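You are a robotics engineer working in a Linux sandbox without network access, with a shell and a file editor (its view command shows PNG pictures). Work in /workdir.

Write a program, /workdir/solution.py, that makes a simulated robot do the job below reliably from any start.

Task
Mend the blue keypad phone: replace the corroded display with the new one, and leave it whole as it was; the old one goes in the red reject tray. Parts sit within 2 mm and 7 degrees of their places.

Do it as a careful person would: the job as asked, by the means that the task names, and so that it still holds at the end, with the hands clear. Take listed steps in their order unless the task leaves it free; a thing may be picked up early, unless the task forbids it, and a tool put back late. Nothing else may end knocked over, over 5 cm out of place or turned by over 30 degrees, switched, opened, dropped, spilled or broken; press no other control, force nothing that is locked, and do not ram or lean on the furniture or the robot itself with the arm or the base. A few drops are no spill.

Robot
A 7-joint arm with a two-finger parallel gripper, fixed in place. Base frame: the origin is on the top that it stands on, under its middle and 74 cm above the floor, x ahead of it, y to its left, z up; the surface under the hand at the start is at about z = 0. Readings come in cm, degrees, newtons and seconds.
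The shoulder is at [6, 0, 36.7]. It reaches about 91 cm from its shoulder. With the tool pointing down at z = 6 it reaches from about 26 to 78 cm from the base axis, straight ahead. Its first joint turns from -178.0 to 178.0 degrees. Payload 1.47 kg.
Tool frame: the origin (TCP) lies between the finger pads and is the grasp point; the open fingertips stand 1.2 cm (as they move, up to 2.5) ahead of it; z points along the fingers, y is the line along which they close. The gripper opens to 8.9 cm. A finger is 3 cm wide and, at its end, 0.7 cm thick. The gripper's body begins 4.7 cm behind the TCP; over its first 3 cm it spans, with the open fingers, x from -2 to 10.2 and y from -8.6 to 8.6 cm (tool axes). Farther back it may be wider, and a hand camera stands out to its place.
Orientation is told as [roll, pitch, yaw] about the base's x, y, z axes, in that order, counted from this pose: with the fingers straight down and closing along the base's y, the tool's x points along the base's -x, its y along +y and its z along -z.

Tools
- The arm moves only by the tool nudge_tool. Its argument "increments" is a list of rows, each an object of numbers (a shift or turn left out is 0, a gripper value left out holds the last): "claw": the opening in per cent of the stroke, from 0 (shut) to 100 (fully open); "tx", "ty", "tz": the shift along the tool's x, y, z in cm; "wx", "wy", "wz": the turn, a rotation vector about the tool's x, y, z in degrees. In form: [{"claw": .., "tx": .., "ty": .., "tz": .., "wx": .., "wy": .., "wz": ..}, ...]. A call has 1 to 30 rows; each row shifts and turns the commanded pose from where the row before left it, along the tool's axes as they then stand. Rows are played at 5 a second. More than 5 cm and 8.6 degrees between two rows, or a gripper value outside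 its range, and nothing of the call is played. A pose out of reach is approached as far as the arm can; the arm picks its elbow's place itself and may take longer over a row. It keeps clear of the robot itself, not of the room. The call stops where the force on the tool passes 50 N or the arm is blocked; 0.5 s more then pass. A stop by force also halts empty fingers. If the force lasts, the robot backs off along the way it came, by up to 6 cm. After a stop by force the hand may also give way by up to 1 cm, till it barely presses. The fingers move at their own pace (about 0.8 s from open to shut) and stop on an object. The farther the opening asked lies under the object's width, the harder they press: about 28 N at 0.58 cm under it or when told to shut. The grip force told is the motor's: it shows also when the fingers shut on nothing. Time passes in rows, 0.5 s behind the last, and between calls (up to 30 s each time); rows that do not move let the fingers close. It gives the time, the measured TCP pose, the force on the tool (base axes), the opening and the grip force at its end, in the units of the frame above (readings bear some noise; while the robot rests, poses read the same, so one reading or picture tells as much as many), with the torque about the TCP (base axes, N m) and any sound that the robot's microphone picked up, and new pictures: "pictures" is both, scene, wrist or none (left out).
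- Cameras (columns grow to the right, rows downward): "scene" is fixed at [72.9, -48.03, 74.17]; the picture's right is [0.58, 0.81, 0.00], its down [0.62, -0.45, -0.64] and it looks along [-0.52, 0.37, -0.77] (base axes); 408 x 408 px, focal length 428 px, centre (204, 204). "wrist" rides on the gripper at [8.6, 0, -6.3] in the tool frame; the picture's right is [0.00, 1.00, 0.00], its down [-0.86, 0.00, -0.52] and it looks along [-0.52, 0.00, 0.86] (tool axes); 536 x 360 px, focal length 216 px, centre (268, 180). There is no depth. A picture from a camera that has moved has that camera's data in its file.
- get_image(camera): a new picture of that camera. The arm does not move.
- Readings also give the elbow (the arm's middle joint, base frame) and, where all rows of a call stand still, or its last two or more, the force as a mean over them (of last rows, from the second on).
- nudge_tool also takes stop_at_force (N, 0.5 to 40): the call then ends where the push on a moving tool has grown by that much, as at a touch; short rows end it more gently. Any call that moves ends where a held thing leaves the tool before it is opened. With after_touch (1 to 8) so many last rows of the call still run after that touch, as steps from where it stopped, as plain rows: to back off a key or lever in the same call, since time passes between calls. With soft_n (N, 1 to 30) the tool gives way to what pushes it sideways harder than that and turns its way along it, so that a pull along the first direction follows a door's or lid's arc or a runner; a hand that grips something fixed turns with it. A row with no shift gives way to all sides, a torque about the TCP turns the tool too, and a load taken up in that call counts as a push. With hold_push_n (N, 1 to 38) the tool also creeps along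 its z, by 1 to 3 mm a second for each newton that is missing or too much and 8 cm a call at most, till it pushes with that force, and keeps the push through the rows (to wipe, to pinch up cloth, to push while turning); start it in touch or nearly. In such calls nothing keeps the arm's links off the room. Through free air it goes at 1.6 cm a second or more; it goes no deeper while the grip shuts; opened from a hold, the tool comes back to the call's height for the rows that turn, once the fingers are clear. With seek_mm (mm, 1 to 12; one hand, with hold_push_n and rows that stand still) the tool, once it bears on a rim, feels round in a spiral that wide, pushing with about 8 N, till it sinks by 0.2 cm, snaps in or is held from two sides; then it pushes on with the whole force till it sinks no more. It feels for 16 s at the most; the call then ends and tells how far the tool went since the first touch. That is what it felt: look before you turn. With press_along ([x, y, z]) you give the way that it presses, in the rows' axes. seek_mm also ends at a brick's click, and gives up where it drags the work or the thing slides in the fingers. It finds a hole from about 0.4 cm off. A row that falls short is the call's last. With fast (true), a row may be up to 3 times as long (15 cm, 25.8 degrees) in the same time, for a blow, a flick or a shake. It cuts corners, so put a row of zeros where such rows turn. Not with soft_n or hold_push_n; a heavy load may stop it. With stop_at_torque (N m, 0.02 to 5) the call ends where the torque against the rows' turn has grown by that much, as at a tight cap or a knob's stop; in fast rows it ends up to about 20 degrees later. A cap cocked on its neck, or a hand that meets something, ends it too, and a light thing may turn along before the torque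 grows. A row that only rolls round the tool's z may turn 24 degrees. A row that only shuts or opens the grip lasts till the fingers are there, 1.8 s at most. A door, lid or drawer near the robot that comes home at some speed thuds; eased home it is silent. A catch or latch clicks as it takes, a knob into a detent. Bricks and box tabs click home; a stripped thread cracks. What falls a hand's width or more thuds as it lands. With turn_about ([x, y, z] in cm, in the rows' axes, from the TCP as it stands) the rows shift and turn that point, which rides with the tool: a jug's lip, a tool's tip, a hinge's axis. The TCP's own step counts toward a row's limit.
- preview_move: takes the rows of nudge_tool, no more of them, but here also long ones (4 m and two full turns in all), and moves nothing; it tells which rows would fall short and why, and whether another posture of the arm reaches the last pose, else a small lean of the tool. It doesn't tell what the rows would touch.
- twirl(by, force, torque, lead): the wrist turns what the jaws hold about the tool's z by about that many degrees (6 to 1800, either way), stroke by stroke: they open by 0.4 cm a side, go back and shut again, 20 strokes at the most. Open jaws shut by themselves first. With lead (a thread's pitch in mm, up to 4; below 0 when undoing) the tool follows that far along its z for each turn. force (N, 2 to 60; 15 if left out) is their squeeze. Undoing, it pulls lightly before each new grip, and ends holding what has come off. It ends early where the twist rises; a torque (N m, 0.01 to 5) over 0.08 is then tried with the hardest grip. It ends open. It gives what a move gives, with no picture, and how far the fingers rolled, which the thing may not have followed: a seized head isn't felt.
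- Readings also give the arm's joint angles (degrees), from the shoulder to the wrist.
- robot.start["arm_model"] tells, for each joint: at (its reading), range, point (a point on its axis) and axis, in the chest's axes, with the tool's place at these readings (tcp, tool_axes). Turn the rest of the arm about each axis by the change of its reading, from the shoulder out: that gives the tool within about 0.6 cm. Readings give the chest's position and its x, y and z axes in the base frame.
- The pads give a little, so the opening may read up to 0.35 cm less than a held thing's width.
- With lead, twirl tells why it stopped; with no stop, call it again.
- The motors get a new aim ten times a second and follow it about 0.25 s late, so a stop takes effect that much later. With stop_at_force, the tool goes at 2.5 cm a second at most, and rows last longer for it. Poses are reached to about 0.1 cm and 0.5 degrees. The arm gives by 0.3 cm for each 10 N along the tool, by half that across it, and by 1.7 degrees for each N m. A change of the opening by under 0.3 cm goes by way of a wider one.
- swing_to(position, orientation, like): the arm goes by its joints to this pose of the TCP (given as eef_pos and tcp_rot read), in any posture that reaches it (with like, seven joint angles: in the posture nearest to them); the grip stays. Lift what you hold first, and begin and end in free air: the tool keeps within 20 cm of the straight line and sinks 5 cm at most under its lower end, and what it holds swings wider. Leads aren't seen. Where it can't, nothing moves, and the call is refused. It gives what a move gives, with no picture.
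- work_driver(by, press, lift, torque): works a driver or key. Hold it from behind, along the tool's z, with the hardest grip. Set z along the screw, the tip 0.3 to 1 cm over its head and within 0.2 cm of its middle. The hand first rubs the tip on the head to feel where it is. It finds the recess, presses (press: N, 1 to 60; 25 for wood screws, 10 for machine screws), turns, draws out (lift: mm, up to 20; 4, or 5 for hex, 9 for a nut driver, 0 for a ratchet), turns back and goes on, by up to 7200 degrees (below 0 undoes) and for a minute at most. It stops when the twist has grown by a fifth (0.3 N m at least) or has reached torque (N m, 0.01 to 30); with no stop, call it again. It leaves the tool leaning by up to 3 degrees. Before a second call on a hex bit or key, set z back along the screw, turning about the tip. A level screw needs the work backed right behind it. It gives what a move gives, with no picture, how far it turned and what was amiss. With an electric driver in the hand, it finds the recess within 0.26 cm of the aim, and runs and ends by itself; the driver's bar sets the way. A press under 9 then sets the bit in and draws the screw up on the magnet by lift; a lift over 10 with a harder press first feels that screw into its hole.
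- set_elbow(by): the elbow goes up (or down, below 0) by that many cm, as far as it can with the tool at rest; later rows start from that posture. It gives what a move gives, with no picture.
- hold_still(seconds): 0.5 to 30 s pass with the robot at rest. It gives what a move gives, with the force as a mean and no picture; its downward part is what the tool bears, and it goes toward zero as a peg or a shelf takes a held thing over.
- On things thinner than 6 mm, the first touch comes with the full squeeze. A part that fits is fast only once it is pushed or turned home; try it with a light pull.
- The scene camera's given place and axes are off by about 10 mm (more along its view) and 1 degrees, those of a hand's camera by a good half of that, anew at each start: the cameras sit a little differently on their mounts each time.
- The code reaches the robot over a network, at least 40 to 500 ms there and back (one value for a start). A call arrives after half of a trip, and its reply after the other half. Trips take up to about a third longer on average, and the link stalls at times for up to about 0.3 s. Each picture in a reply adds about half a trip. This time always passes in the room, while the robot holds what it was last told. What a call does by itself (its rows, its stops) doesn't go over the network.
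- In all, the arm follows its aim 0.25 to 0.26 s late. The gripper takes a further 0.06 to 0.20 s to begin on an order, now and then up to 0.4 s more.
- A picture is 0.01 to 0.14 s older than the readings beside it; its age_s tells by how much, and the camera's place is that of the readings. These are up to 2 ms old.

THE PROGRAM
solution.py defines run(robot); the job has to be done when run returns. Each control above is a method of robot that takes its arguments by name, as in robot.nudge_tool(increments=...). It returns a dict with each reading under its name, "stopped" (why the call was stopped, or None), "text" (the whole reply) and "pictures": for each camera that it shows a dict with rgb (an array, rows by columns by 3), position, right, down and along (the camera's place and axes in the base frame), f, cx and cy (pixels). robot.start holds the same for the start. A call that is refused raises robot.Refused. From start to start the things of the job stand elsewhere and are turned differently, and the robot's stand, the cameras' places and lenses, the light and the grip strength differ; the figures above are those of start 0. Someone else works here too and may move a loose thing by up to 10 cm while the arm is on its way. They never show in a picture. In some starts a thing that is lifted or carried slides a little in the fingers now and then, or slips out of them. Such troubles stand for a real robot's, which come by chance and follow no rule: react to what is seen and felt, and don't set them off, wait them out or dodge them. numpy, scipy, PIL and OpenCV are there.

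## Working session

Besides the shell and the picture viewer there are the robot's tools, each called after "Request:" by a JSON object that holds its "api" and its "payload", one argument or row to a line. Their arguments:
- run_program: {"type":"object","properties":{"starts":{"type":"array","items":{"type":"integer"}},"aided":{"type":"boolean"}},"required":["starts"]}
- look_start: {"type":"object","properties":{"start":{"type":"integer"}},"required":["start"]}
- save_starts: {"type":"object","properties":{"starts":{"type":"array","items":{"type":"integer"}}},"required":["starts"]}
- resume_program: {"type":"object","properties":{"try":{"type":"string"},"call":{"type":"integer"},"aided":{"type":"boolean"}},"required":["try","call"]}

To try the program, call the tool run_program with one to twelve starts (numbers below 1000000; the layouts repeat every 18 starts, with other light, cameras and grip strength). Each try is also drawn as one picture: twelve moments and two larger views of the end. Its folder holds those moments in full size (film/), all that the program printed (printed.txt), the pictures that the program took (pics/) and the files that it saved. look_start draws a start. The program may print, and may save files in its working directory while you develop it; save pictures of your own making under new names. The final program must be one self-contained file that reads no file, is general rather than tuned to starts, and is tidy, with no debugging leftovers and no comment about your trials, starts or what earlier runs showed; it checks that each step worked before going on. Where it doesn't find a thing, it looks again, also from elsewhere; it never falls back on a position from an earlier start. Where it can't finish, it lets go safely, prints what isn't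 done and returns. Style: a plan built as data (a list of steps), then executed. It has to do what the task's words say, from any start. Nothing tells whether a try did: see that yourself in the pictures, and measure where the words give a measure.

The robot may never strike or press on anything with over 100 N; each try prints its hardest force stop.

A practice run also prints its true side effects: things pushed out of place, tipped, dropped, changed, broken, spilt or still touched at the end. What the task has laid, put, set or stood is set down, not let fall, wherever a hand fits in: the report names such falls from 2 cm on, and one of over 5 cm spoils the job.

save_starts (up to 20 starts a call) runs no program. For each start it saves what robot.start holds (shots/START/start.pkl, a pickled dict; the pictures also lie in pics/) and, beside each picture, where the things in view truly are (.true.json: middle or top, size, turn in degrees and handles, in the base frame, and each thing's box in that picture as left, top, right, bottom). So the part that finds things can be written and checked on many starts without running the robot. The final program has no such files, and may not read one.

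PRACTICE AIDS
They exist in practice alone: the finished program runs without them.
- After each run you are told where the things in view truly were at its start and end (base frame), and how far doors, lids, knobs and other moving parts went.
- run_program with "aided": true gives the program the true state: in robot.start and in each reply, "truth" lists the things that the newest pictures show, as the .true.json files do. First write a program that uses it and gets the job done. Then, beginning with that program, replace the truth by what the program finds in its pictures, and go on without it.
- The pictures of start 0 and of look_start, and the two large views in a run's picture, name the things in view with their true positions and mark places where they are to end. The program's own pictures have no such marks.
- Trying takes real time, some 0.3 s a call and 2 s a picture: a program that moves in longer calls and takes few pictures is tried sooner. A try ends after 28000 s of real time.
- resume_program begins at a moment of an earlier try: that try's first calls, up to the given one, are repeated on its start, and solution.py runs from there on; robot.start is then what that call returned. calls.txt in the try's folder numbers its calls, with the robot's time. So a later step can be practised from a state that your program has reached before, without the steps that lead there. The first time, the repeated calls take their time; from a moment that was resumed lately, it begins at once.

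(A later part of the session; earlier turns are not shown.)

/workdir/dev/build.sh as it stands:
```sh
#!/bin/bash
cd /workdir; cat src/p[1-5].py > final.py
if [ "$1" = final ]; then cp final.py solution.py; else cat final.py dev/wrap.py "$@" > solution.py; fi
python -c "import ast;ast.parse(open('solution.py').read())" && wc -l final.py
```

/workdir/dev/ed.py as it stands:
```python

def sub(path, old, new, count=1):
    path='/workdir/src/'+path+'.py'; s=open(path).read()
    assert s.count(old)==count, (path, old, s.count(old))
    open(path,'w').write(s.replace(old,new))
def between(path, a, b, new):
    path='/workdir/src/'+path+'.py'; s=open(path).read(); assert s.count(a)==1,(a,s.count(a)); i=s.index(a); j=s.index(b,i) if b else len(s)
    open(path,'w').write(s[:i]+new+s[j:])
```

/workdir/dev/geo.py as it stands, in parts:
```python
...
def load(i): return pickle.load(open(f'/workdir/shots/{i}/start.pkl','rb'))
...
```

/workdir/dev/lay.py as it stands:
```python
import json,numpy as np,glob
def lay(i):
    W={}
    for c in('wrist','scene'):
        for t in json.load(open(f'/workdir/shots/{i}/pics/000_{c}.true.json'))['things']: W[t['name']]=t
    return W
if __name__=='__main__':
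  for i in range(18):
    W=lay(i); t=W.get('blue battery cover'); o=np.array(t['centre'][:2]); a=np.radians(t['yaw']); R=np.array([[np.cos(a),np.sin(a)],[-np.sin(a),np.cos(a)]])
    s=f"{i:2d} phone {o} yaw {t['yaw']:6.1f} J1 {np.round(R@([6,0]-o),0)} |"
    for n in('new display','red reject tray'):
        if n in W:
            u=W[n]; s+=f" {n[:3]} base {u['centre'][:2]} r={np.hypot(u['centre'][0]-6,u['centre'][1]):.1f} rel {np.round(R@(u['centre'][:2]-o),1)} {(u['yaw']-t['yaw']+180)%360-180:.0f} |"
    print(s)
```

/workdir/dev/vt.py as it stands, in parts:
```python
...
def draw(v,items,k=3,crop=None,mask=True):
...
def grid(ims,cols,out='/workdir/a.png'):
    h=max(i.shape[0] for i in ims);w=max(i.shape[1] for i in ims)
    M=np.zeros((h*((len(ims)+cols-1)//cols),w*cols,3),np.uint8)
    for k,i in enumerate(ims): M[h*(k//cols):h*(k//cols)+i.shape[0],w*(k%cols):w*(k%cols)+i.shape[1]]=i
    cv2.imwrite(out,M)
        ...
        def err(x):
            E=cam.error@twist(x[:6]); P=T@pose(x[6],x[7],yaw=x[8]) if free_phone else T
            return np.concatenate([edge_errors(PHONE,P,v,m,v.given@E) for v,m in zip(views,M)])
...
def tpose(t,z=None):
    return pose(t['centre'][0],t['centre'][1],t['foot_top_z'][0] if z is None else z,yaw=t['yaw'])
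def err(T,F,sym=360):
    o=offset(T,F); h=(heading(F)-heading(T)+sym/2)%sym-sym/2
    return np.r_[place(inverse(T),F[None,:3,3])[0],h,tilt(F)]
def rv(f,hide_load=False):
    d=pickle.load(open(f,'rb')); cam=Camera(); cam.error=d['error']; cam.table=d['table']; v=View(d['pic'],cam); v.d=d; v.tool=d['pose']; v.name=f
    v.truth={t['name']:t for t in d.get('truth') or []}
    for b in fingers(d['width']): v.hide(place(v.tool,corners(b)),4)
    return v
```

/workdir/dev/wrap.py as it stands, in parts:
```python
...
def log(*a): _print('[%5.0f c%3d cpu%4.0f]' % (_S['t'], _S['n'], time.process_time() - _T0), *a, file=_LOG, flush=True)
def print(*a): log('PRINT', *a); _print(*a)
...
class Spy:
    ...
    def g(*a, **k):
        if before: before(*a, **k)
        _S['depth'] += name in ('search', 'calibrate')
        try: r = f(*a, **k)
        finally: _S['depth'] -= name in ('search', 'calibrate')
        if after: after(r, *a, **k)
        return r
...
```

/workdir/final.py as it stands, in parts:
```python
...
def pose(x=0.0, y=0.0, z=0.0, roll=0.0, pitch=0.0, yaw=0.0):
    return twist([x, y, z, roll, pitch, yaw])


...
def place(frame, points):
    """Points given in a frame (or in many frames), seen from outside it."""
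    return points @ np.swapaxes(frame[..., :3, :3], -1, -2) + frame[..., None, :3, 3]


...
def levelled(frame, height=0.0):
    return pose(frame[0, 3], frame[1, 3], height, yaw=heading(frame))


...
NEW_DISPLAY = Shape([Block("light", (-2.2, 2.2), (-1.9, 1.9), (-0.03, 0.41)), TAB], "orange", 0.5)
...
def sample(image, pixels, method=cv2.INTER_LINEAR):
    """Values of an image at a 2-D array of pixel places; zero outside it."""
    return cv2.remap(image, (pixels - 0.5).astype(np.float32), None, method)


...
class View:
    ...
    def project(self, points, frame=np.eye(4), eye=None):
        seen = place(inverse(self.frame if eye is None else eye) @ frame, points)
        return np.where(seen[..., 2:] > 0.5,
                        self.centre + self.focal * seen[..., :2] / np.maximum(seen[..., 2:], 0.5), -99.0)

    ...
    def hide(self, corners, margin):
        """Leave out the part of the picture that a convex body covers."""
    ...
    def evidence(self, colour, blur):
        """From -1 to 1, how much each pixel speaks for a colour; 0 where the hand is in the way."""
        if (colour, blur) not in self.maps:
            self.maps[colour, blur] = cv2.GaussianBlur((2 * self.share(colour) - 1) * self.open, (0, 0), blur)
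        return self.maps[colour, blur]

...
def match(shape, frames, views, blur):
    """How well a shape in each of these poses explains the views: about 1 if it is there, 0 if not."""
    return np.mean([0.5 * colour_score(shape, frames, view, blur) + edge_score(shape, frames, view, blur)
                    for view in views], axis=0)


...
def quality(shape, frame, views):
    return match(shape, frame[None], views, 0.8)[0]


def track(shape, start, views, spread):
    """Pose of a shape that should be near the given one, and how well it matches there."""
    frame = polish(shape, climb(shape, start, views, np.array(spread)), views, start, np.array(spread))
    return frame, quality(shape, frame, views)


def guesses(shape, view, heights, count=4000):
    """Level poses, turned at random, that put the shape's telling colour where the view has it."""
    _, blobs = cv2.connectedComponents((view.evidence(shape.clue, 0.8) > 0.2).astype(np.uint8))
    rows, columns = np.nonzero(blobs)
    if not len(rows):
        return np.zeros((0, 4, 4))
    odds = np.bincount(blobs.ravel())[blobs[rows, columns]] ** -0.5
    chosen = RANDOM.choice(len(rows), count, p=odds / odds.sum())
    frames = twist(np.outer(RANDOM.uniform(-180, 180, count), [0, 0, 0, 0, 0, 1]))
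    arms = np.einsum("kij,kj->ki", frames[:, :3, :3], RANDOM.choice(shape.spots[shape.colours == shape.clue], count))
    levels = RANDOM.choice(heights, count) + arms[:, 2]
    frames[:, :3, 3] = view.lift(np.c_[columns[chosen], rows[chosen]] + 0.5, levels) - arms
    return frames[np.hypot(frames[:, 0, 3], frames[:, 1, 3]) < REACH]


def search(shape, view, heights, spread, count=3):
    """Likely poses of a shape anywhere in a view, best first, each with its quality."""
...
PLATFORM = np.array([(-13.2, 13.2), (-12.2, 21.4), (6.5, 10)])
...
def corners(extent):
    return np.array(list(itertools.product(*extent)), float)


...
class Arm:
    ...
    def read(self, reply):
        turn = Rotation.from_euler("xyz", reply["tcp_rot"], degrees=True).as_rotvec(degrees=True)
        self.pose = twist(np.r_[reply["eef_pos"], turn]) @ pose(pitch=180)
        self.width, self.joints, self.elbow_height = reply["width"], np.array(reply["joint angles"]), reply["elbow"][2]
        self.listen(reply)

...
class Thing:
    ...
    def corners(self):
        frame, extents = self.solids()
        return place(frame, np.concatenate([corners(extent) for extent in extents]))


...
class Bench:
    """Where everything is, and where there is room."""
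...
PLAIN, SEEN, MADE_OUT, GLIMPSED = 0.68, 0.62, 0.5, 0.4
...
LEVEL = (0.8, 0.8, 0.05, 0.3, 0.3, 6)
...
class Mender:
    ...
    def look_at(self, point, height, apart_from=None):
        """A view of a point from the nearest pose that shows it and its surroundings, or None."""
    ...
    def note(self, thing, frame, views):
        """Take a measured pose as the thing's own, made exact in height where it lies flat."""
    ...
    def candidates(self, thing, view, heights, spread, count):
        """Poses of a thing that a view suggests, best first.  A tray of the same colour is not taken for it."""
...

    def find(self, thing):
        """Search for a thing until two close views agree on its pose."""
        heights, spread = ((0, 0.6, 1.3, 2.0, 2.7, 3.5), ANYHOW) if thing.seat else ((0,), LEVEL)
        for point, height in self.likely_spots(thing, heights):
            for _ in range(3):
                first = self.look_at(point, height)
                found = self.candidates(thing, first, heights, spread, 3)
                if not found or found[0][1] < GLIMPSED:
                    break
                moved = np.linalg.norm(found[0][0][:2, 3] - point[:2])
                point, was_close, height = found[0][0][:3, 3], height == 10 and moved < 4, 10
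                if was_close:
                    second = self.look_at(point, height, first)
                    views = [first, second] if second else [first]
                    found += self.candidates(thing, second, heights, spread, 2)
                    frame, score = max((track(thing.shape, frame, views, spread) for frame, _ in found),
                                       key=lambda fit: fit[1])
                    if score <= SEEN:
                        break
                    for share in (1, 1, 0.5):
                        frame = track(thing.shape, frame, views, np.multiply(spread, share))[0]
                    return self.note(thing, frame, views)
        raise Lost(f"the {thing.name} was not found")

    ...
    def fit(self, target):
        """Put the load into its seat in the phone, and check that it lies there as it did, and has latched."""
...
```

```bash
cd /workdir; cp -r src dev/src_v7; cat > dev/t40.py <<'EOF'
# replay the last stage of find() from logs: free fit against flat hypotheses
import re,os
exec(open('/workdir/dev/vt.py').read())
NM={'battery cover':('cover','blue battery cover'),'inner housing':('housing','grey inner housing'),'circuit board':('board','red circuit board'),'corroded display':('old_display','corroded display'),'new display':('new_display','new display')}
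for run in sorted(sum((glob.glob(f'/workdir/runs/{p}*') for p in sys.argv[1:]),[])):
    if not os.path.exists(run+'/log.txt'): continue
    L=open(run+'/log.txt').read().split('\n'); pics=[]
    for i,l in enumerate(L):
        m=re.match(r'\[\s*\d+ c\s*(\d+) cpu',l)
        if 'picture wrist' in l: pics.append(int(m.group(1)))
        n=re.search(r'noted (.*?) \(',l)
        if n and n.group(1) in NM and re.search(r'track .* 2 q',L[i-1]):
            q=re.search(r'q ([\d.]+) \((\S+) (\S+) (\S+) yaw (\S+) tilt ([\d.]+)\)',L[i-1]); g=[float(x) for x in q.groups()]
            try: vs=[rv(f'{run}/{k:03d}.pkl') for k in pics[-2:]]
            except FileNotFoundError: continue
            b=Bench(); th=getattr(b,NM[n.group(1)][0]); P=vs[-1].d['things']['phone']
            for v in vs:
                v.hide(corners(PLATFORM + [-0.8, 0.8]), 2)
                if v.d['things']['leaflet'] is not None:
                    b.leaflet.frame=v.d['things']['leaflet']; v.hide(b.leaflet.corners(),2)
            F=P@pose(*g[1:4],yaw=g[4])
            fl=[track(th.shape,levelled(F,z),vs,LEVEL) for z in th.levels]
            f,s=max(fl,key=lambda x:x[1]); t=vs[-1].truth.get(NM[n.group(1)][1]) or vs[0].truth.get(NM[n.group(1)][1])
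            isflat=np.abs(th.levels-g[3]).min()<.25 and g[5]<12
            tt=t and (t['foot_top_z'][0],t['tilt'])
            e=err(tpose(t),f,180) if t else None
            if not isflat or s>g[0]+.02 and abs(f[2,3]-g[3])>.25 or (t and t['tilt']>2):
                print(run[14:],pics[-1],n.group(1),'free q %.2f z %.2f tilt %.0f'%(g[0],g[3],g[5]),'| flat q %.2f z %.2f'%(s,f[2,3]),'| true',tt,'flat err',e)
EOF
cd dev; time python t40.py 04 05
```

```text
< truncated: earlier output is in /tmp/bash_jobs.1000/b6d6b43698c6/stdout >
rt11 154 battery cover free q 0.96 z 1.62 tilt 34 | flat q 0.75 z 0.01 | true (-0.1, 42) flat err [ 0.11 -0.22  0.11  2.44  0.05]
048_start11 165 battery cover free q 0.97 z 1.81 tilt 41 | flat q 0.73 z -0.00 | true (-0.1, 42) flat err [ 0.12 -0.23  0.1   2.62  0.05]
048_start11 176 battery cover free q 0.97 z 1.78 tilt 41 | flat q 0.74 z 0.01 | true (-0.1, 42) flat err [ 0.09 -0.22  0.11  2.6   0.06]
048_start11 187 battery cover free q 0.96 z 1.79 tilt 41 | flat q 0.74 z -0.01 | true (-0.1, 42) flat err [ 0.08 -0.25  0.09  2.55  0.03]
048_start16 58 battery cover free q 1.03 z 0.91 tilt 21 | flat q 0.88 z -0.02 | true (0.0, 20) flat err [-0.12 -0.01 -0.02  0.61  0.07]
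048_start16 93 battery cover free q 1.00 z 1.74 tilt 38 | flat q 0.48 z -0.02 | true (-0.1, 38) flat err [-0.11 -0.38  0.08 -0.49  0.02]
048_start16 103 battery cover free q 1.00 z 1.74 tilt 38 | flat q 0.47 z -0.01 | true (-0.1, 38) flat err [-0.03  0.36  0.09 -0.31  0.1 ]
048_start16 113 battery cover free q 0.98 z 1.71 tilt 38 | flat q 0.51 z -0.04 | true (-0.1, 38) flat err [-0.03  0.36  0.06 -0.39  0.05]
048_start16 124 battery cover free q 0.98 z 1.73 tilt 38 | flat q 0.52 z -0.03 | true (-0.1, 38) flat err [-0.03  0.36  0.07 -0.36  0.05]
048_start16 135 battery cover free q 0.99 z 1.76 tilt 38 | flat q 0.51 z -0.01 | true (-0.1, 38) flat err [-0.05  0.36  0.09 -0.35  0.03]
048_start16 146 battery cover free q 0.99 z 1.76 tilt 38 | flat q 0.51 z -0.00 | true (-0.1, 38) flat err [-0.02  0.36  0.1  -0.33  0.02]
049_start0 62 battery cover free q 0.98 z 1.66 tilt 38 | flat q 0.79 z -0.03 | true (-0.1, 38) flat err [0.07 0.35 0.07 0.26 0.16]
049_start0 79 battery cover free q 1.02 z 0.50 tilt 9 | flat q 0.90 z -0.01 | true (0.0, 9) flat err [ 0.01 -0.13 -0.01  1.11  0.05]
049_start0 112 battery cover free q 0.66 z 1.37 tilt 31 | flat q 0.29 z 0.00 | true (-0.1, 38) flat err [-0.15  0.3   0.1   0.38  0.01]
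049_start0 132 battery cover free q 0.93 z 0.93 tilt 20 | flat q 0.68 z -0.02 | true (0.0, 20) flat err [-0.28 -0.16 -0.02  0.09  0.08]
049_start0 156 battery cover free q 0.98 z 0.89 tilt 13 | flat q 0.86 z 0.02 | true (-0.1, 12) flat err [-0.46  0.04  0.12  0.81  0.07]
049_start11 53 battery cover free q 1.01 z 2.64 tilt 11 | flat q 0.66 z 3.24 | true (1.8, 12) flat err [-0.03  0.19  1.44 -0.38  0.08]
049_start11 90 battery cover free q 1.05 z 1.30 tilt 12 | flat q 0.83 z 0.01 | true (-0.1, 13) flat err [ 0.04 -0.07  0.11  1.59  0.05]
049_start11 127 battery cover free q 0.94 z 1.51 tilt 34 | flat q 0.70 z -0.01 | true (-0.1, 42) flat err [ 0.21 -0.21  0.09  2.12  0.08]
049_start11 147 battery cover free q 1.01 z 0.61 tilt 11 | flat q 0.89 z -0.00 | true (0.0, 11) flat err [ 0.02  0.09 -0.    0.21  0.09]
049_start11 166 battery cover free q 1.02 z 0.48 tilt 6 | flat q 0.92 z 0.06 | true (0.0, 7) flat err [0.05 0.05 0.06 0.59 0.09]
049_start11 180 battery cover free q 0.99 z 0.44 tilt 6 | flat q 0.90 z 0.08 | true (0.0, 7) flat err [-0.11  0.11  0.08  0.39  0.28]
049_start11 198 battery cover free q 0.98 z 0.44 tilt 7 | flat q 0.91 z 0.06 | true (0.0, 8) flat err [-0.1   0.08  0.06 -0.19  0.23]
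049_start16 54 battery cover free q 0.97 z 1.68 tilt 38 | flat q 0.54 z -0.05 | true (-0.1, 38) flat err [-0.08  0.39  0.05  0.68  0.1 ]
049_start16 69 battery cover free q 1.02 z 0.89 tilt 20 | flat q 0.88 z -0.04 | true (0.0, 20) flat err [-0.06 -0.02 -0.04  0.59  0.09]
049_start16 103 battery cover free q 1.01 z 1.78 tilt 35 | flat q 0.68 z -0.01 | true (-0.1, 35) flat err [-0.13  0.21  0.09  0.18  0.1 ]
049_start16 139 battery cover free q 1.03 z 0.90 tilt 20 | flat q 0.87 z -0.05 | true (0.0, 20) flat err [-0.01 -0.01 -0.05  0.54  0.09]
049_start16 161 battery cover free q 0.98 z 0.82 tilt 19 | flat q 0.74 z -0.05 | true (0.0, 20) flat err [-0.05  0.03 -0.05  0.27  0.08]
049_start16 201 battery cover free q 0.96 z 1.48 tilt 31 | flat q 0.78 z -0.01 | true (-0.1, 38) flat err [ 0.03 -0.24  0.09  1.25  0.06]
049_start16 218 battery cover free q 1.02 z 0.94 tilt 21
Still running in the background as job /tmp/bash_jobs.1000/b6d6b43698c6 (pid 11024).
```

```bash
sleep 240; cat /tmp/bash_jobs.1000/b6d6b43698c6/rc; grep -v "battery cover" /tmp/bash_jobs.1000/b6d6b43698c6/stdout | cut -c1-170; awk '/battery cover/{ if ($14+0 > $7-0.03) print }' /tmp/bash_jobs.1000/b6d6b43698c6/stdout | cut -c1-170
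```

```text
0
040_start25 23 new display free q 0.83 z 1.54 tilt 11 | flat q 0.81 z 1.27 | true (1.3, 0) flat err [ 0.1  -0.06 -0.03  0.2   0.08]
040_start25 117 new display free q 0.82 z 1.58 tilt 9 | flat q 0.82 z 1.29 | true (1.3, 0) flat err [ 0.1  -0.05 -0.01  0.16  0.09]
046_start124 183 new display free q 1.06 z 2.50 tilt 8 | flat q 0.89 z 2.03 | true (1.9, 10) flat err [-0.24 -0.04  0.13  1.29  0.11]
046_start124 204 new display free q 1.08 z 2.56 tilt 10 | flat q 0.93 z 2.01 | true (1.9, 10) flat err [-0.14 -0.09  0.11  0.93  0.06]
046_start124 223 new display free q 1.09 z 2.55 tilt 9 | flat q 0.93 z 2.02 | true (1.9, 10) flat err [-0.17  0.01  0.12  1.69  0.08]
046_start124 243 new display free q 1.09 z 2.54 tilt 9 | flat q 0.93 z 2.03 | true (1.9, 10) flat err [-0.19 -0.08  0.13  1.29  0.05]
046_start124 263 new display free q 1.10 z 2.55 tilt 9 | flat q 0.93 z 2.04 | true (1.9, 10) flat err [-0.2   0.02  0.14  1.34  0.07]
046_start124 284 new display free q 1.05 z 2.59 tilt 8 | flat q 0.88 z 2.05 | true (1.9, 10) flat err [-0.25 -0.1   0.15 -1.01  0.11]
046_start124 305 new display free q 1.05 z 2.52 tilt 8 | flat q 0.89 z 2.05 | true (1.9, 10) flat err [-0.23 -0.11  0.15 -1.39  0.12]
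050_start0 82 inner housing free q 1.03 z 1.85 tilt 17 | flat q 0.78 z 1.84 | true (0.7, 16) flat err [ 0.09  0.14  1.14 -0.24  0.04]
050_start0 124 inner housing free q 1.05 z 0.53 tilt 11 | flat q 0.84 z -0.01 | true (0.0, 10) flat err [-0.12 -0.06 -0.01  0.77  0.25]
050_start0 165 inner housing free q 1.01 z 1.42 tilt 30 | flat q 0.69 z -0.03 | true (0.0, 29) flat err [ 0.16  0.01 -0.03  0.43  0.05]
050_start0 206 circuit board free q 1.15 z 0.68 tilt 15 | flat q 0.88 z 0.09 | true (0.0, 13) flat err [-0.11  0.08  0.09  0.93  0.08]
050_start0 248 circuit board free q 1.05 z 1.26 tilt 29 | flat q 0.61 z 0.06 | true (0.0, 29) flat err [-0.44  0.28  0.06  0.46  0.1 ]
050_start0 329 circuit board free q 1.16 z 0.61 tilt 16 | flat q 0.92 z 0.08 | true (0.0, 14) flat err [-0.15  0.04  0.08  0.69  0.05]
050_start0 346 circuit board free q 1.11 z 0.40 tilt 4 | flat q 1.03 z 0.10 | true (0.0, 4) flat err [-0.14  0.    0.1   0.61  0.35]
050_start0 417 circuit board free q 1.17 z 0.90 tilt 24 | flat q 0.88 z 0.02 | true (0.0, 24) flat err [-0.1   0.22  0.02  0.7   0.  ]
050_start0 433 circuit board free q 1.15 z 0.55 tilt 15 | flat q 0.95 z 0.08 | true (0.0, 14) flat err [-0.18  0.05  0.08  0.75  0.22]
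050_start0 447 circuit board free q 1.14 z 0.46 tilt 10 | flat q 1.00 z 0.13 | true (0.0, 9) flat err [-0.19  0.06  0.13  0.71  0.24]
050_start0 465 circuit board free q 1.15 z 0.44 tilt 10 | flat q 0.98 z 0.09 | true (0.0, 8) flat err [-0.16  0.06  0.09  0.12  0.03]
050_start0 559 circuit board free q 1.11 z 1.42 tilt 29 | flat q 0.68 z 2.01 | true (0.0, 29) flat err [-0.06 -0.06  2.01  2.03  0.01]
050_start0 575 circuit board free q 1.09 z 1.10 tilt 28 | flat q 0.68 z 0.01 | true (0.0, 28) flat err [-0.41  0.32  0.01 -0.16  0.08]
050_start0 598 circuit board free q 1.15 z 0.49 tilt 12 | flat q 0.97 z 0.10 | true (0.0, 10) flat err [-0.12  0.01  0.1   0.62  0.03]
050_start0 612 circuit board free q 1.15 z 0.50 tilt 12 | flat q 0.96 z 0.08 | true (0.0, 10) flat err [-0.12  0.03  0.08  0.63  0.02]
050_start0 630 circuit board free q 1.16 z 0.49 tilt 12 | flat q 0.97 z 0.07 | true (0.0, 10) flat err [-0.14  0.04  0.07  0.32  0.04]
050_start0 644 circuit board free q 1.16 z 0.47 tilt 11 | flat q 1.00 z 0.12 | true (0.0, 9) flat err [-0.07  0.01  0.12  0.22  0.07]
050_start0 659 circuit board free q 1.14 z 0.47 tilt 11 | flat q 0.99 z 0.13 | true (0.0, 9) flat err [-0.08 -0.    0.13  0.34  0.11]
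050_start0 676 circuit board free q 1.15 z 0.50 tilt 11 | flat q 0.98 z 0.12 | true (0.0, 9) flat err [-0.1   0.    0.12  0.34  0.02]
050_start0 690 circuit board free q 1.15 z 0.47 tilt 11 | flat q 0.99 z 0.13 | true (0.0, 9) flat err [-0.08  0.01  0.13  0.25  0.08]
050_start0 708 circuit board free q 1.15 z 0.45 tilt 11 | flat q 0.97 z 0.09 | true (0.0, 9) flat err [-0.1   0.01  0.09  0.3   0.02]
050_start11 68 inner housing free q 0.98 z 1.37 tilt 30 | flat q 0.60 z 0.08 | true (0.0, 29) flat err [ 0.01 -0.29  0.08 -0.98  0.07]
050_start11 87 inner housing free q 1.07 z 0.96 tilt 21 | flat q 0.83 z -0.06 | true (0.0, 20) flat err [ 0.03 -0.04 -0.06 -0.74  0.08]
050_start11 119 inner housing free q 1.07 z 1.39 tilt 30 | flat q 0.74 z 0.03 | true (0.0, 29) flat err [ 0.12 -0.07  0.03 -3.3   0.12]
050_start11 157 inner housing free q 1.08 z 0.58 tilt 9 | flat q 0.88 z 0.04 | true (0.0, 9) flat err [ 0.03 -0.07  0.04 -0.37  0.01]
050_start11 191 circuit board free q 1.15 z 0.50 tilt 9 | flat q 1.02 z 0.07 | true (0.0, 9) flat err [-0.19  0.14  0.07 -0.44  0.11]
050_start11 224 circuit board free q 1.19 z 0.67 tilt 18 | flat q 0.96 z 0.04 | true (0.0, 17) flat err [-0.14  0.22  0.04  0.46  0.01]
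050_start11 238 circuit board free q 1.13 z 0.45 tilt 13 | flat q 1.03 z 0.10 | true (0.0, 12) flat err [-0.16  0.15  0.1  -0.54  0.11]
050_start11 310 circuit board free q 1.15 z 0.71 tilt 18 | flat q 0.93 z 0.06 | true (0.0, 17) flat err [-0.18  0.23  0.06  0.32  0.04]
050_start11 328 circuit board free q 1.12 z 0.43 tilt 12 | flat q 1.00 z 0.09 | true (0.0, 11) flat err [-0.09  0.15  0.09  0.11  0.07]
050_start11 339 circuit board free q 1.12 z 0.47 tilt 12 | flat q 0.98 z 0.09 | true (0.0, 11) flat err [-0.09  0.14  0.09  0.01  0.05]
050_start11 355 circuit board free q 1.12 z 0.38 tilt 12 | flat q 0.99 z 0.08 | true (0.0, 11) flat err [-0.11  0.18  0.08 -0.09  0.11]
050_start11 365 circuit board free q 1.10 z 0.43 tilt 11 | flat q 0.98 z 0.10 | true (0.0, 11) flat err [-0.1   0.15  0.1   0.38  0.05]
050_start11 376 circuit board free q 1.10 z 0.42 tilt 12 | flat q 0.97 z 0.09 | true (0.0, 11) flat err [-0.12  0.17  0.09  0.26  0.06]
050_start11 387 circuit board free q 1.09 z 0.47 tilt 12 | flat q 0.96 z 0.10 | true (0.0, 11) flat err [-0.13  0.16  0.1   0.17  0.09]
050_start11 407 circuit board free q 1.04 z 0.44 tilt 12 | flat q 0.91 z 0.10 | true (0.0, 10) flat err [-0.13  0.09  0.1   0.73  0.11]
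050_start11 425 circuit board free q 1.10 z 0.43 tilt 11 | flat q 1.05 z 0.09 | true (0.0, 10) flat err [-0.14  0.09  0.09  0.69  0.13]
050_start16 81 inner housing free q 0.93 z 1.42 tilt 30 | flat q 0.54 z 0.06 | true (0.0, 29) flat err [-0.17 -0.51  0.06  1.77  0.11]
050_start16 119 inner housing free q 0.93 z 1.04 tilt 22 | flat q 0.66 z 0.00 | true (0.0, 22) flat err [-0.32  0.    0.   -0.38  0.1 ]
050_start16 155 inner housing free q 1.00 z 1.00 tilt 20 | flat q 0.71 z -0.02 | true (0.0, 20) flat err [-0.08 -0.06 -0.02  0.27  0.2 ]
050_start16 189 circuit board free q 1.14 z 0.60 tilt 12 | flat q 0.95 z 0.03 | true (0.0, 12) flat err [-0.27 -0.04  0.03 -0.26  0.13]
050_start16 203 circuit board free q 1.14 z 0.44 tilt 12 | flat q 0.98 z 0.04 | true (0.0, 12) flat err [-0.27  0.01  0.04 -0.72  0.14]
050_start4 102 inner housing free q 0.91 z 1.37 tilt 29 | flat q 0.51 z 0.03 | true (0.0, 29) flat err [ 0.51 -0.27  0.03 -0.98  0.11]
050_start4 138 inner housing free q 0.65 z -0.68 tilt 19 | flat q 0.53 z -0.03 | true (0.0, 15) flat err [  0.75  -2.8   -0.03 -88.41   0.15]
051_start16 187 circuit board free q 1.16 z 0.95 tilt 25 | flat q 0.77 z 0.06 | true (0.0, 24) flat err [-0.17  0.28  0.06  0.29  0.03]
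051_start16 198 circuit board free q 1.16 z 0.68 tilt 18 | flat q 0.82 z -0.00 | true (0.0, 17) flat err [-0.22  0.09 -0.    0.18  0.07]
051_start16 205 circuit board free q 1.12 z 0.68 tilt 17 | flat q 0.80 z 0.05 | true (0.0, 17) flat err [-0.2   0.06  0.05  0.06  0.14]
051_start16 221 circuit board free q 1.08 z 0.45 tilt 12 | flat q 0.90 z 0.07 | true (0.0, 11) flat err [-0.22  0.04  0.07  0.75  0.19]
051_start16 229 circuit board free q 1.08 z 0.47 tilt 12 | flat q 0.89 z 0.07 | true (0.0, 11) flat err [-0.21  0.07  0.07  0.72  0.13]
051_start16 242 circuit board free q 1.10 z 0.45 tilt 12 | flat q 0.90 z 0.05 | true (0.0, 11) flat err [-0.21  0.07  0.05  0.41  0.14]
052_start115 138 new display free q 0.78 z 0.66 tilt 22 | flat q 0.75 z 1.27 | true (1.3, 0) flat err [ 0.01  0.07 -0.03 -1.69  0.05]
```

```bash
cd /workdir/dev; cat > v41.py <<'EOF'
exec(open('/workdir/dev/vt.py').read())
ims=[]
for k in (133,138):
    v=rv(f'/workdir/runs/052_start115/{k}.pkl'); T=tpose(v.truth['new display'],1.27)
    c=v.project(T[None,:3,3])[0].astype(int)
    ims.append(draw(v,[],4,(c[0]-70,max(c[1]-60,0),c[0]+70,c[1]+60))); ims.append(draw(v,[(NEW_DISPLAY,T)],4,(c[0]-70,max(c[1]-60,0),c[0]+70,c[1]+60)))
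    print(quality(NEW_DISPLAY,T,[v]),quality(NEW_DISPLAY,T@pose(yaw=180),[v]))
grid(ims,2)
EOF
python v41.py
```

```text
0.6931343865354915 0.21830114445119736
0.8037745387088397 0.23887531287738845
```

View /workdir/a.png

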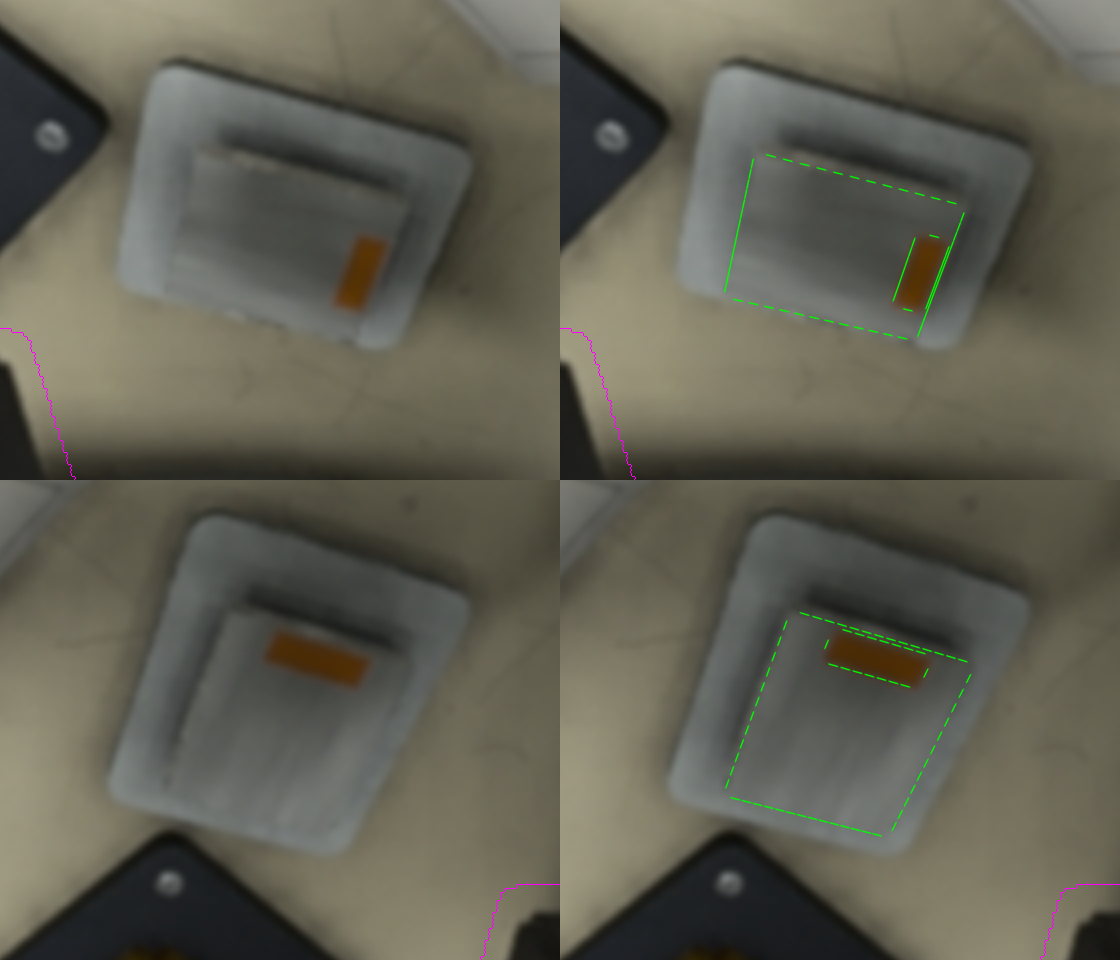

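```bash
cd /workdir/dev; cat > /tmp/e.py <<'EOF'
from ed import *
sub('p5','''                    second = self.look_at(point, height, first)
                    views = [first, second] if second else [first]
                    found += self.candidates(thing, second, heights, spread, 2)
                    frame, score = max((track(thing.shape, frame, views, spread) for frame, _ in found),
                                       key=lambda fit: fit[1])
                    if score <= SEEN:
                        break
                    for share in (1, 1, 0.5):
                        frame = track(thing.shape, frame, views, np.multiply(spread, share))[0]
                    return self.note(thing, frame, views)
''','''                    second = self.look_at(point, height, first)
                    found += self.candidates(thing, second, heights, spread, 2)
                    if self.pin_down(thing, found, [first, second] if second else [first], spread):
                        return
                    break
''')
sub('p5','''    def find(self, thing):
''','''    def pin_down(self, thing, found, views, spread):
        """Whether close views bear out one of the found poses.  Notes it if so; a flat one wins a near tie."""
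        frame, score = best(track(thing.shape, frame, views, spread) for frame, _ in found)
        if score <= SEEN:
            return False
        for share in (1, 1, 0.5):
            frame, score = track(thing.shape, frame, views, np.multiply(spread, share))
        flat, flat_score = best(track(thing.shape, levelled(frame, level), views, LEVEL) for level in thing.levels)
        self.note(thing, flat if flat_score > score - 0.05 else frame, views)
        return True

    def find(self, thing):
''')
sub('p2','''def guesses(shape''','''def best(fits):
    return max(fits, key=lambda fit: fit[1])


def guesses(shape''')
EOF
grep -n "best" ../src/*.py | grep -v '"""'; cat > t42.py <<'EOF'
import re,os
exec(open('/workdir/dev/vt.py').read())
names=set()
for f in glob.glob('/workdir/runs/05[01]*/*.pkl'):
    d=pickle.load(open(f,'rb'))
    for t in d.get('truth') or []:
        if 'speak' in t['name'] or t['name']=='battery':
            names.add((f.split('/')[3],t['name'],round(t['foot_top_z'][0],0)))
print(sorted(names))
EOF
python t42.py
```

```text
../src/p2.py:177:    best, cover = np.zeros(6), np.diag(np.square(spread))
../src/p2.py:179:        trials = RANDOM.multivariate_normal(best, cover, count)
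../src/p2.py:180:        trials[0] = best
../src/p2.py:183:        best = elite[:count // 25].mean(axis=0)
../src/p2.py:184:        cover = 0.8 * (elite - best).T @ (elite - best) / len(elite) + 0.15 * cover
../src/p2.py:185:    return start @ twist(best)
[('050_start0', 'round speaker', 0.0), ('050_start0', 'round speaker', 1.0), ('050_start0', 'round speaker', 2.0), ('050_start0', 'round speaker', 3.0), ('050_start11', 'round speaker', 0.0), ('050_start11', 'round speaker', 1.0), ('050_start11', 'round speaker', 2.0), ('050_start11', 'round speaker', 3.0), ('050_start16', 'round speaker', 0.0), ('050_start16', 'round speaker', 3.0), ('050_start4', 'round speaker', 3.0), ('051_start16', 'round speaker', 0.0), ('051_start16', 'round speaker', 1.0), ('051_start16', 'round speaker', 3.0)]
```

```bash
cd /workdir/dev; sed -i 's/best(track/best_fit(track/; s/^def best(fits)/def best_fit(fits)/' /tmp/e.py; PYTHONPATH=. python /tmp/e.py; awk 'length>120' ../src/*.py; cat > t42.py <<'EOF'
import re,os
exec(open('/workdir/dev/vt.py').read())
for run in sorted(glob.glob('/workdir/runs/04[4-7]*')+glob.glob('/workdir/runs/05*')):
    out=[]
    L=open(run+'/log.txt').read().split('\n'); pic=None
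    for l in L:
        m=re.match(r'\[\s*\d+ c\s*(\d+) cpu',l)
        if 'picture wrist' in l: pic=int(m.group(1))
        n=re.search(r'noted circuit board \((\S+) (\S+) (\S+) yaw (\S+) tilt ([\d.]+)\)',l)
        if n and float(n.group(5))<1:
            g=[float(x) for x in n.groups()]; v=rv(f'{run}/{pic:03d}.pkl'); F=v.d['things']['phone']@pose(*g[:3],yaw=g[3])
            pts=np.array([(-3.8+x,y,.6) for x,y in ((0,0),(.4,0),(-.4,0),(0,.4),(0,-.4))])
            e=sample(v.evidence('red',1.0),v.project(pts,F)[None])[0]
            t=v.truth.get('round speaker'); b=v.truth.get('red circuit board')
            d=t and b and np.linalg.norm(place(tpose(b),np.array([[-3.8,0,0]]))[0][:2]-t['centre'][:2])
            out.append('%.1f/%s'%(e.mean(),'%.1f'%d if d is not None else '-'))
    print(run[14:],*out)
EOF
python t42.py
```

```text
044_start106
044_start108
044_start124
044_start126
044_start46
045_start45
046_start109 -1.0/0.1 -1.0/0.2 -1.0/0.2 -1.0/0.1 -1.0/0.1 -1.0/0.1 -1.0/0.1 -1.0/0.1 -1.0/0.1 -1.0/0.1 -1.0/0.1 -1.0/0.1 -1.0/0.1 -1.0/0.2 -1.0/0.2 -1.0/0.0 -1.0/0.0 -1.0/0.1
046_start114 -1.0/0.1 -1.0/0.1 -1.0/0.1 -1.0/0.1
046_start124 -1.0/0.1 -1.0/0.1 -1.0/0.1 -1.0/0.1
046_start126 -1.0/0.1 -1.0/0.1 -1.0/0.1 -1.0/0.1
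046_start40 -1.0/0.1 -1.0/0.1 -1.0/0.1 -1.0/0.1
046_start45 -1.0/0.1 -1.0/0.2 -1.0/0.2 -1.0/0.1
046_start46 -1.0/0.1 -1.0/0.2 -1.0/0.2 -1.0/0.2
046_start63 -1.0/0.1 -1.0/0.1 -1.0/0.1 -1.0/0.2
047_start101 -1.0/0.1 -1.0/0.1 -1.0/0.1 -1.0/0.1
047_start103 -1.0/0.1 -1.0/0.2 -1.0/0.2 -1.0/0.1
047_start104 -1.0/0.1 -1.0/0.1 -1.0/0.1 -1.0/0.2
047_start109 -1.0/0.1 -1.0/0.1 -1.0/0.1 -1.0/0.1
047_start124
047_start126 -1.0/0.1 -1.0/0.2 -1.0/0.2 -1.0/0.1
047_start40 -1.0/0.1 -1.0/0.1 -1.0/0.1 -1.0/0.1
047_start45 -1.0/0.1 -1.0/0.1 -1.0/0.1 -1.0/0.1 -1.0/0.1 -1.0/0.0
050_start0 -1.0/0.1 -1.0/0.2 -1.0/0.2 -1.0/0.1 -1.0/0.1 -1.0/0.0 -1.0/0.0 -1.0/0.1 -1.0/0.1 -1.0/0.2 -1.0/0.2 -1.0/0.1 -1.0/0.1 -1.0/0.2 -1.0/0.2 -1.0/0.2 -1.0/0.2 -0.6/0.7 -0.7/0.7 -0.8/0.5 -0.7/0.5
050_start11 -1.0/0.1 -1.0/0.1 -1.0/0.1 -1.0/0.1 -1.0/0.1 -1.0/0.1 -1.0/0.1 -1.0/0.1 -1.0/0.1
050_start16 -1.0/0.1 -1.0/0.1 -1.0/0.1 -1.0/0.1 -1.0/0.1 -1.0/0.1 -1.0/0.1 -1.0/0.1 -1.0/0.0
050_start4
051_start16 -1.0/0.1
051_start4
052_start105 -1.0/0.1 -1.0/0.1 -1.0/0.1 -1.0/0.1
052_start107 -1.0/0.1 -1.0/0.1 -1.0/0.1 -1.0/0.1
052_start110 -1.0/0.2 -1.0/0.1 -1.0/0.1 -1.0/0.2
052_start111 -1.0/0.1 -1.0/0.1 -1.0/0.1 -1.0/0.2
052_start112 -1.0/0.1 -1.0/0.1 -1.0/0.1 -1.0/0.1
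052_start113 -1.0/0.1 -1.0/0.1 -1.0/0.1 -1.0/0.2
052_start115 -1.0/0.1 -1.0/0.1 -1.0/0.1 -1.0/0.1
052_start116 -1.0/0.1 -1.0/0.2 -1.0/0.2 -1.0/0.2
052_start118 -1.0/0.1 -1.0/0.2 -1.0/0.2 -1.0/0.1
052_start120 -1.0/0.1 -1.0/0.2 -1.0/0.2 -1.0/0.1
052_start121 -1.0/0.1 -1.0/0.2 -1.0/0.2 -1.0/0.2
052_start122 -1.0/0.0 -1.0/0.1 -1.0/0.1 -1.0/0.2
```

```bash
cd /workdir; dev/build.sh
```

```text
1650 final.py
```

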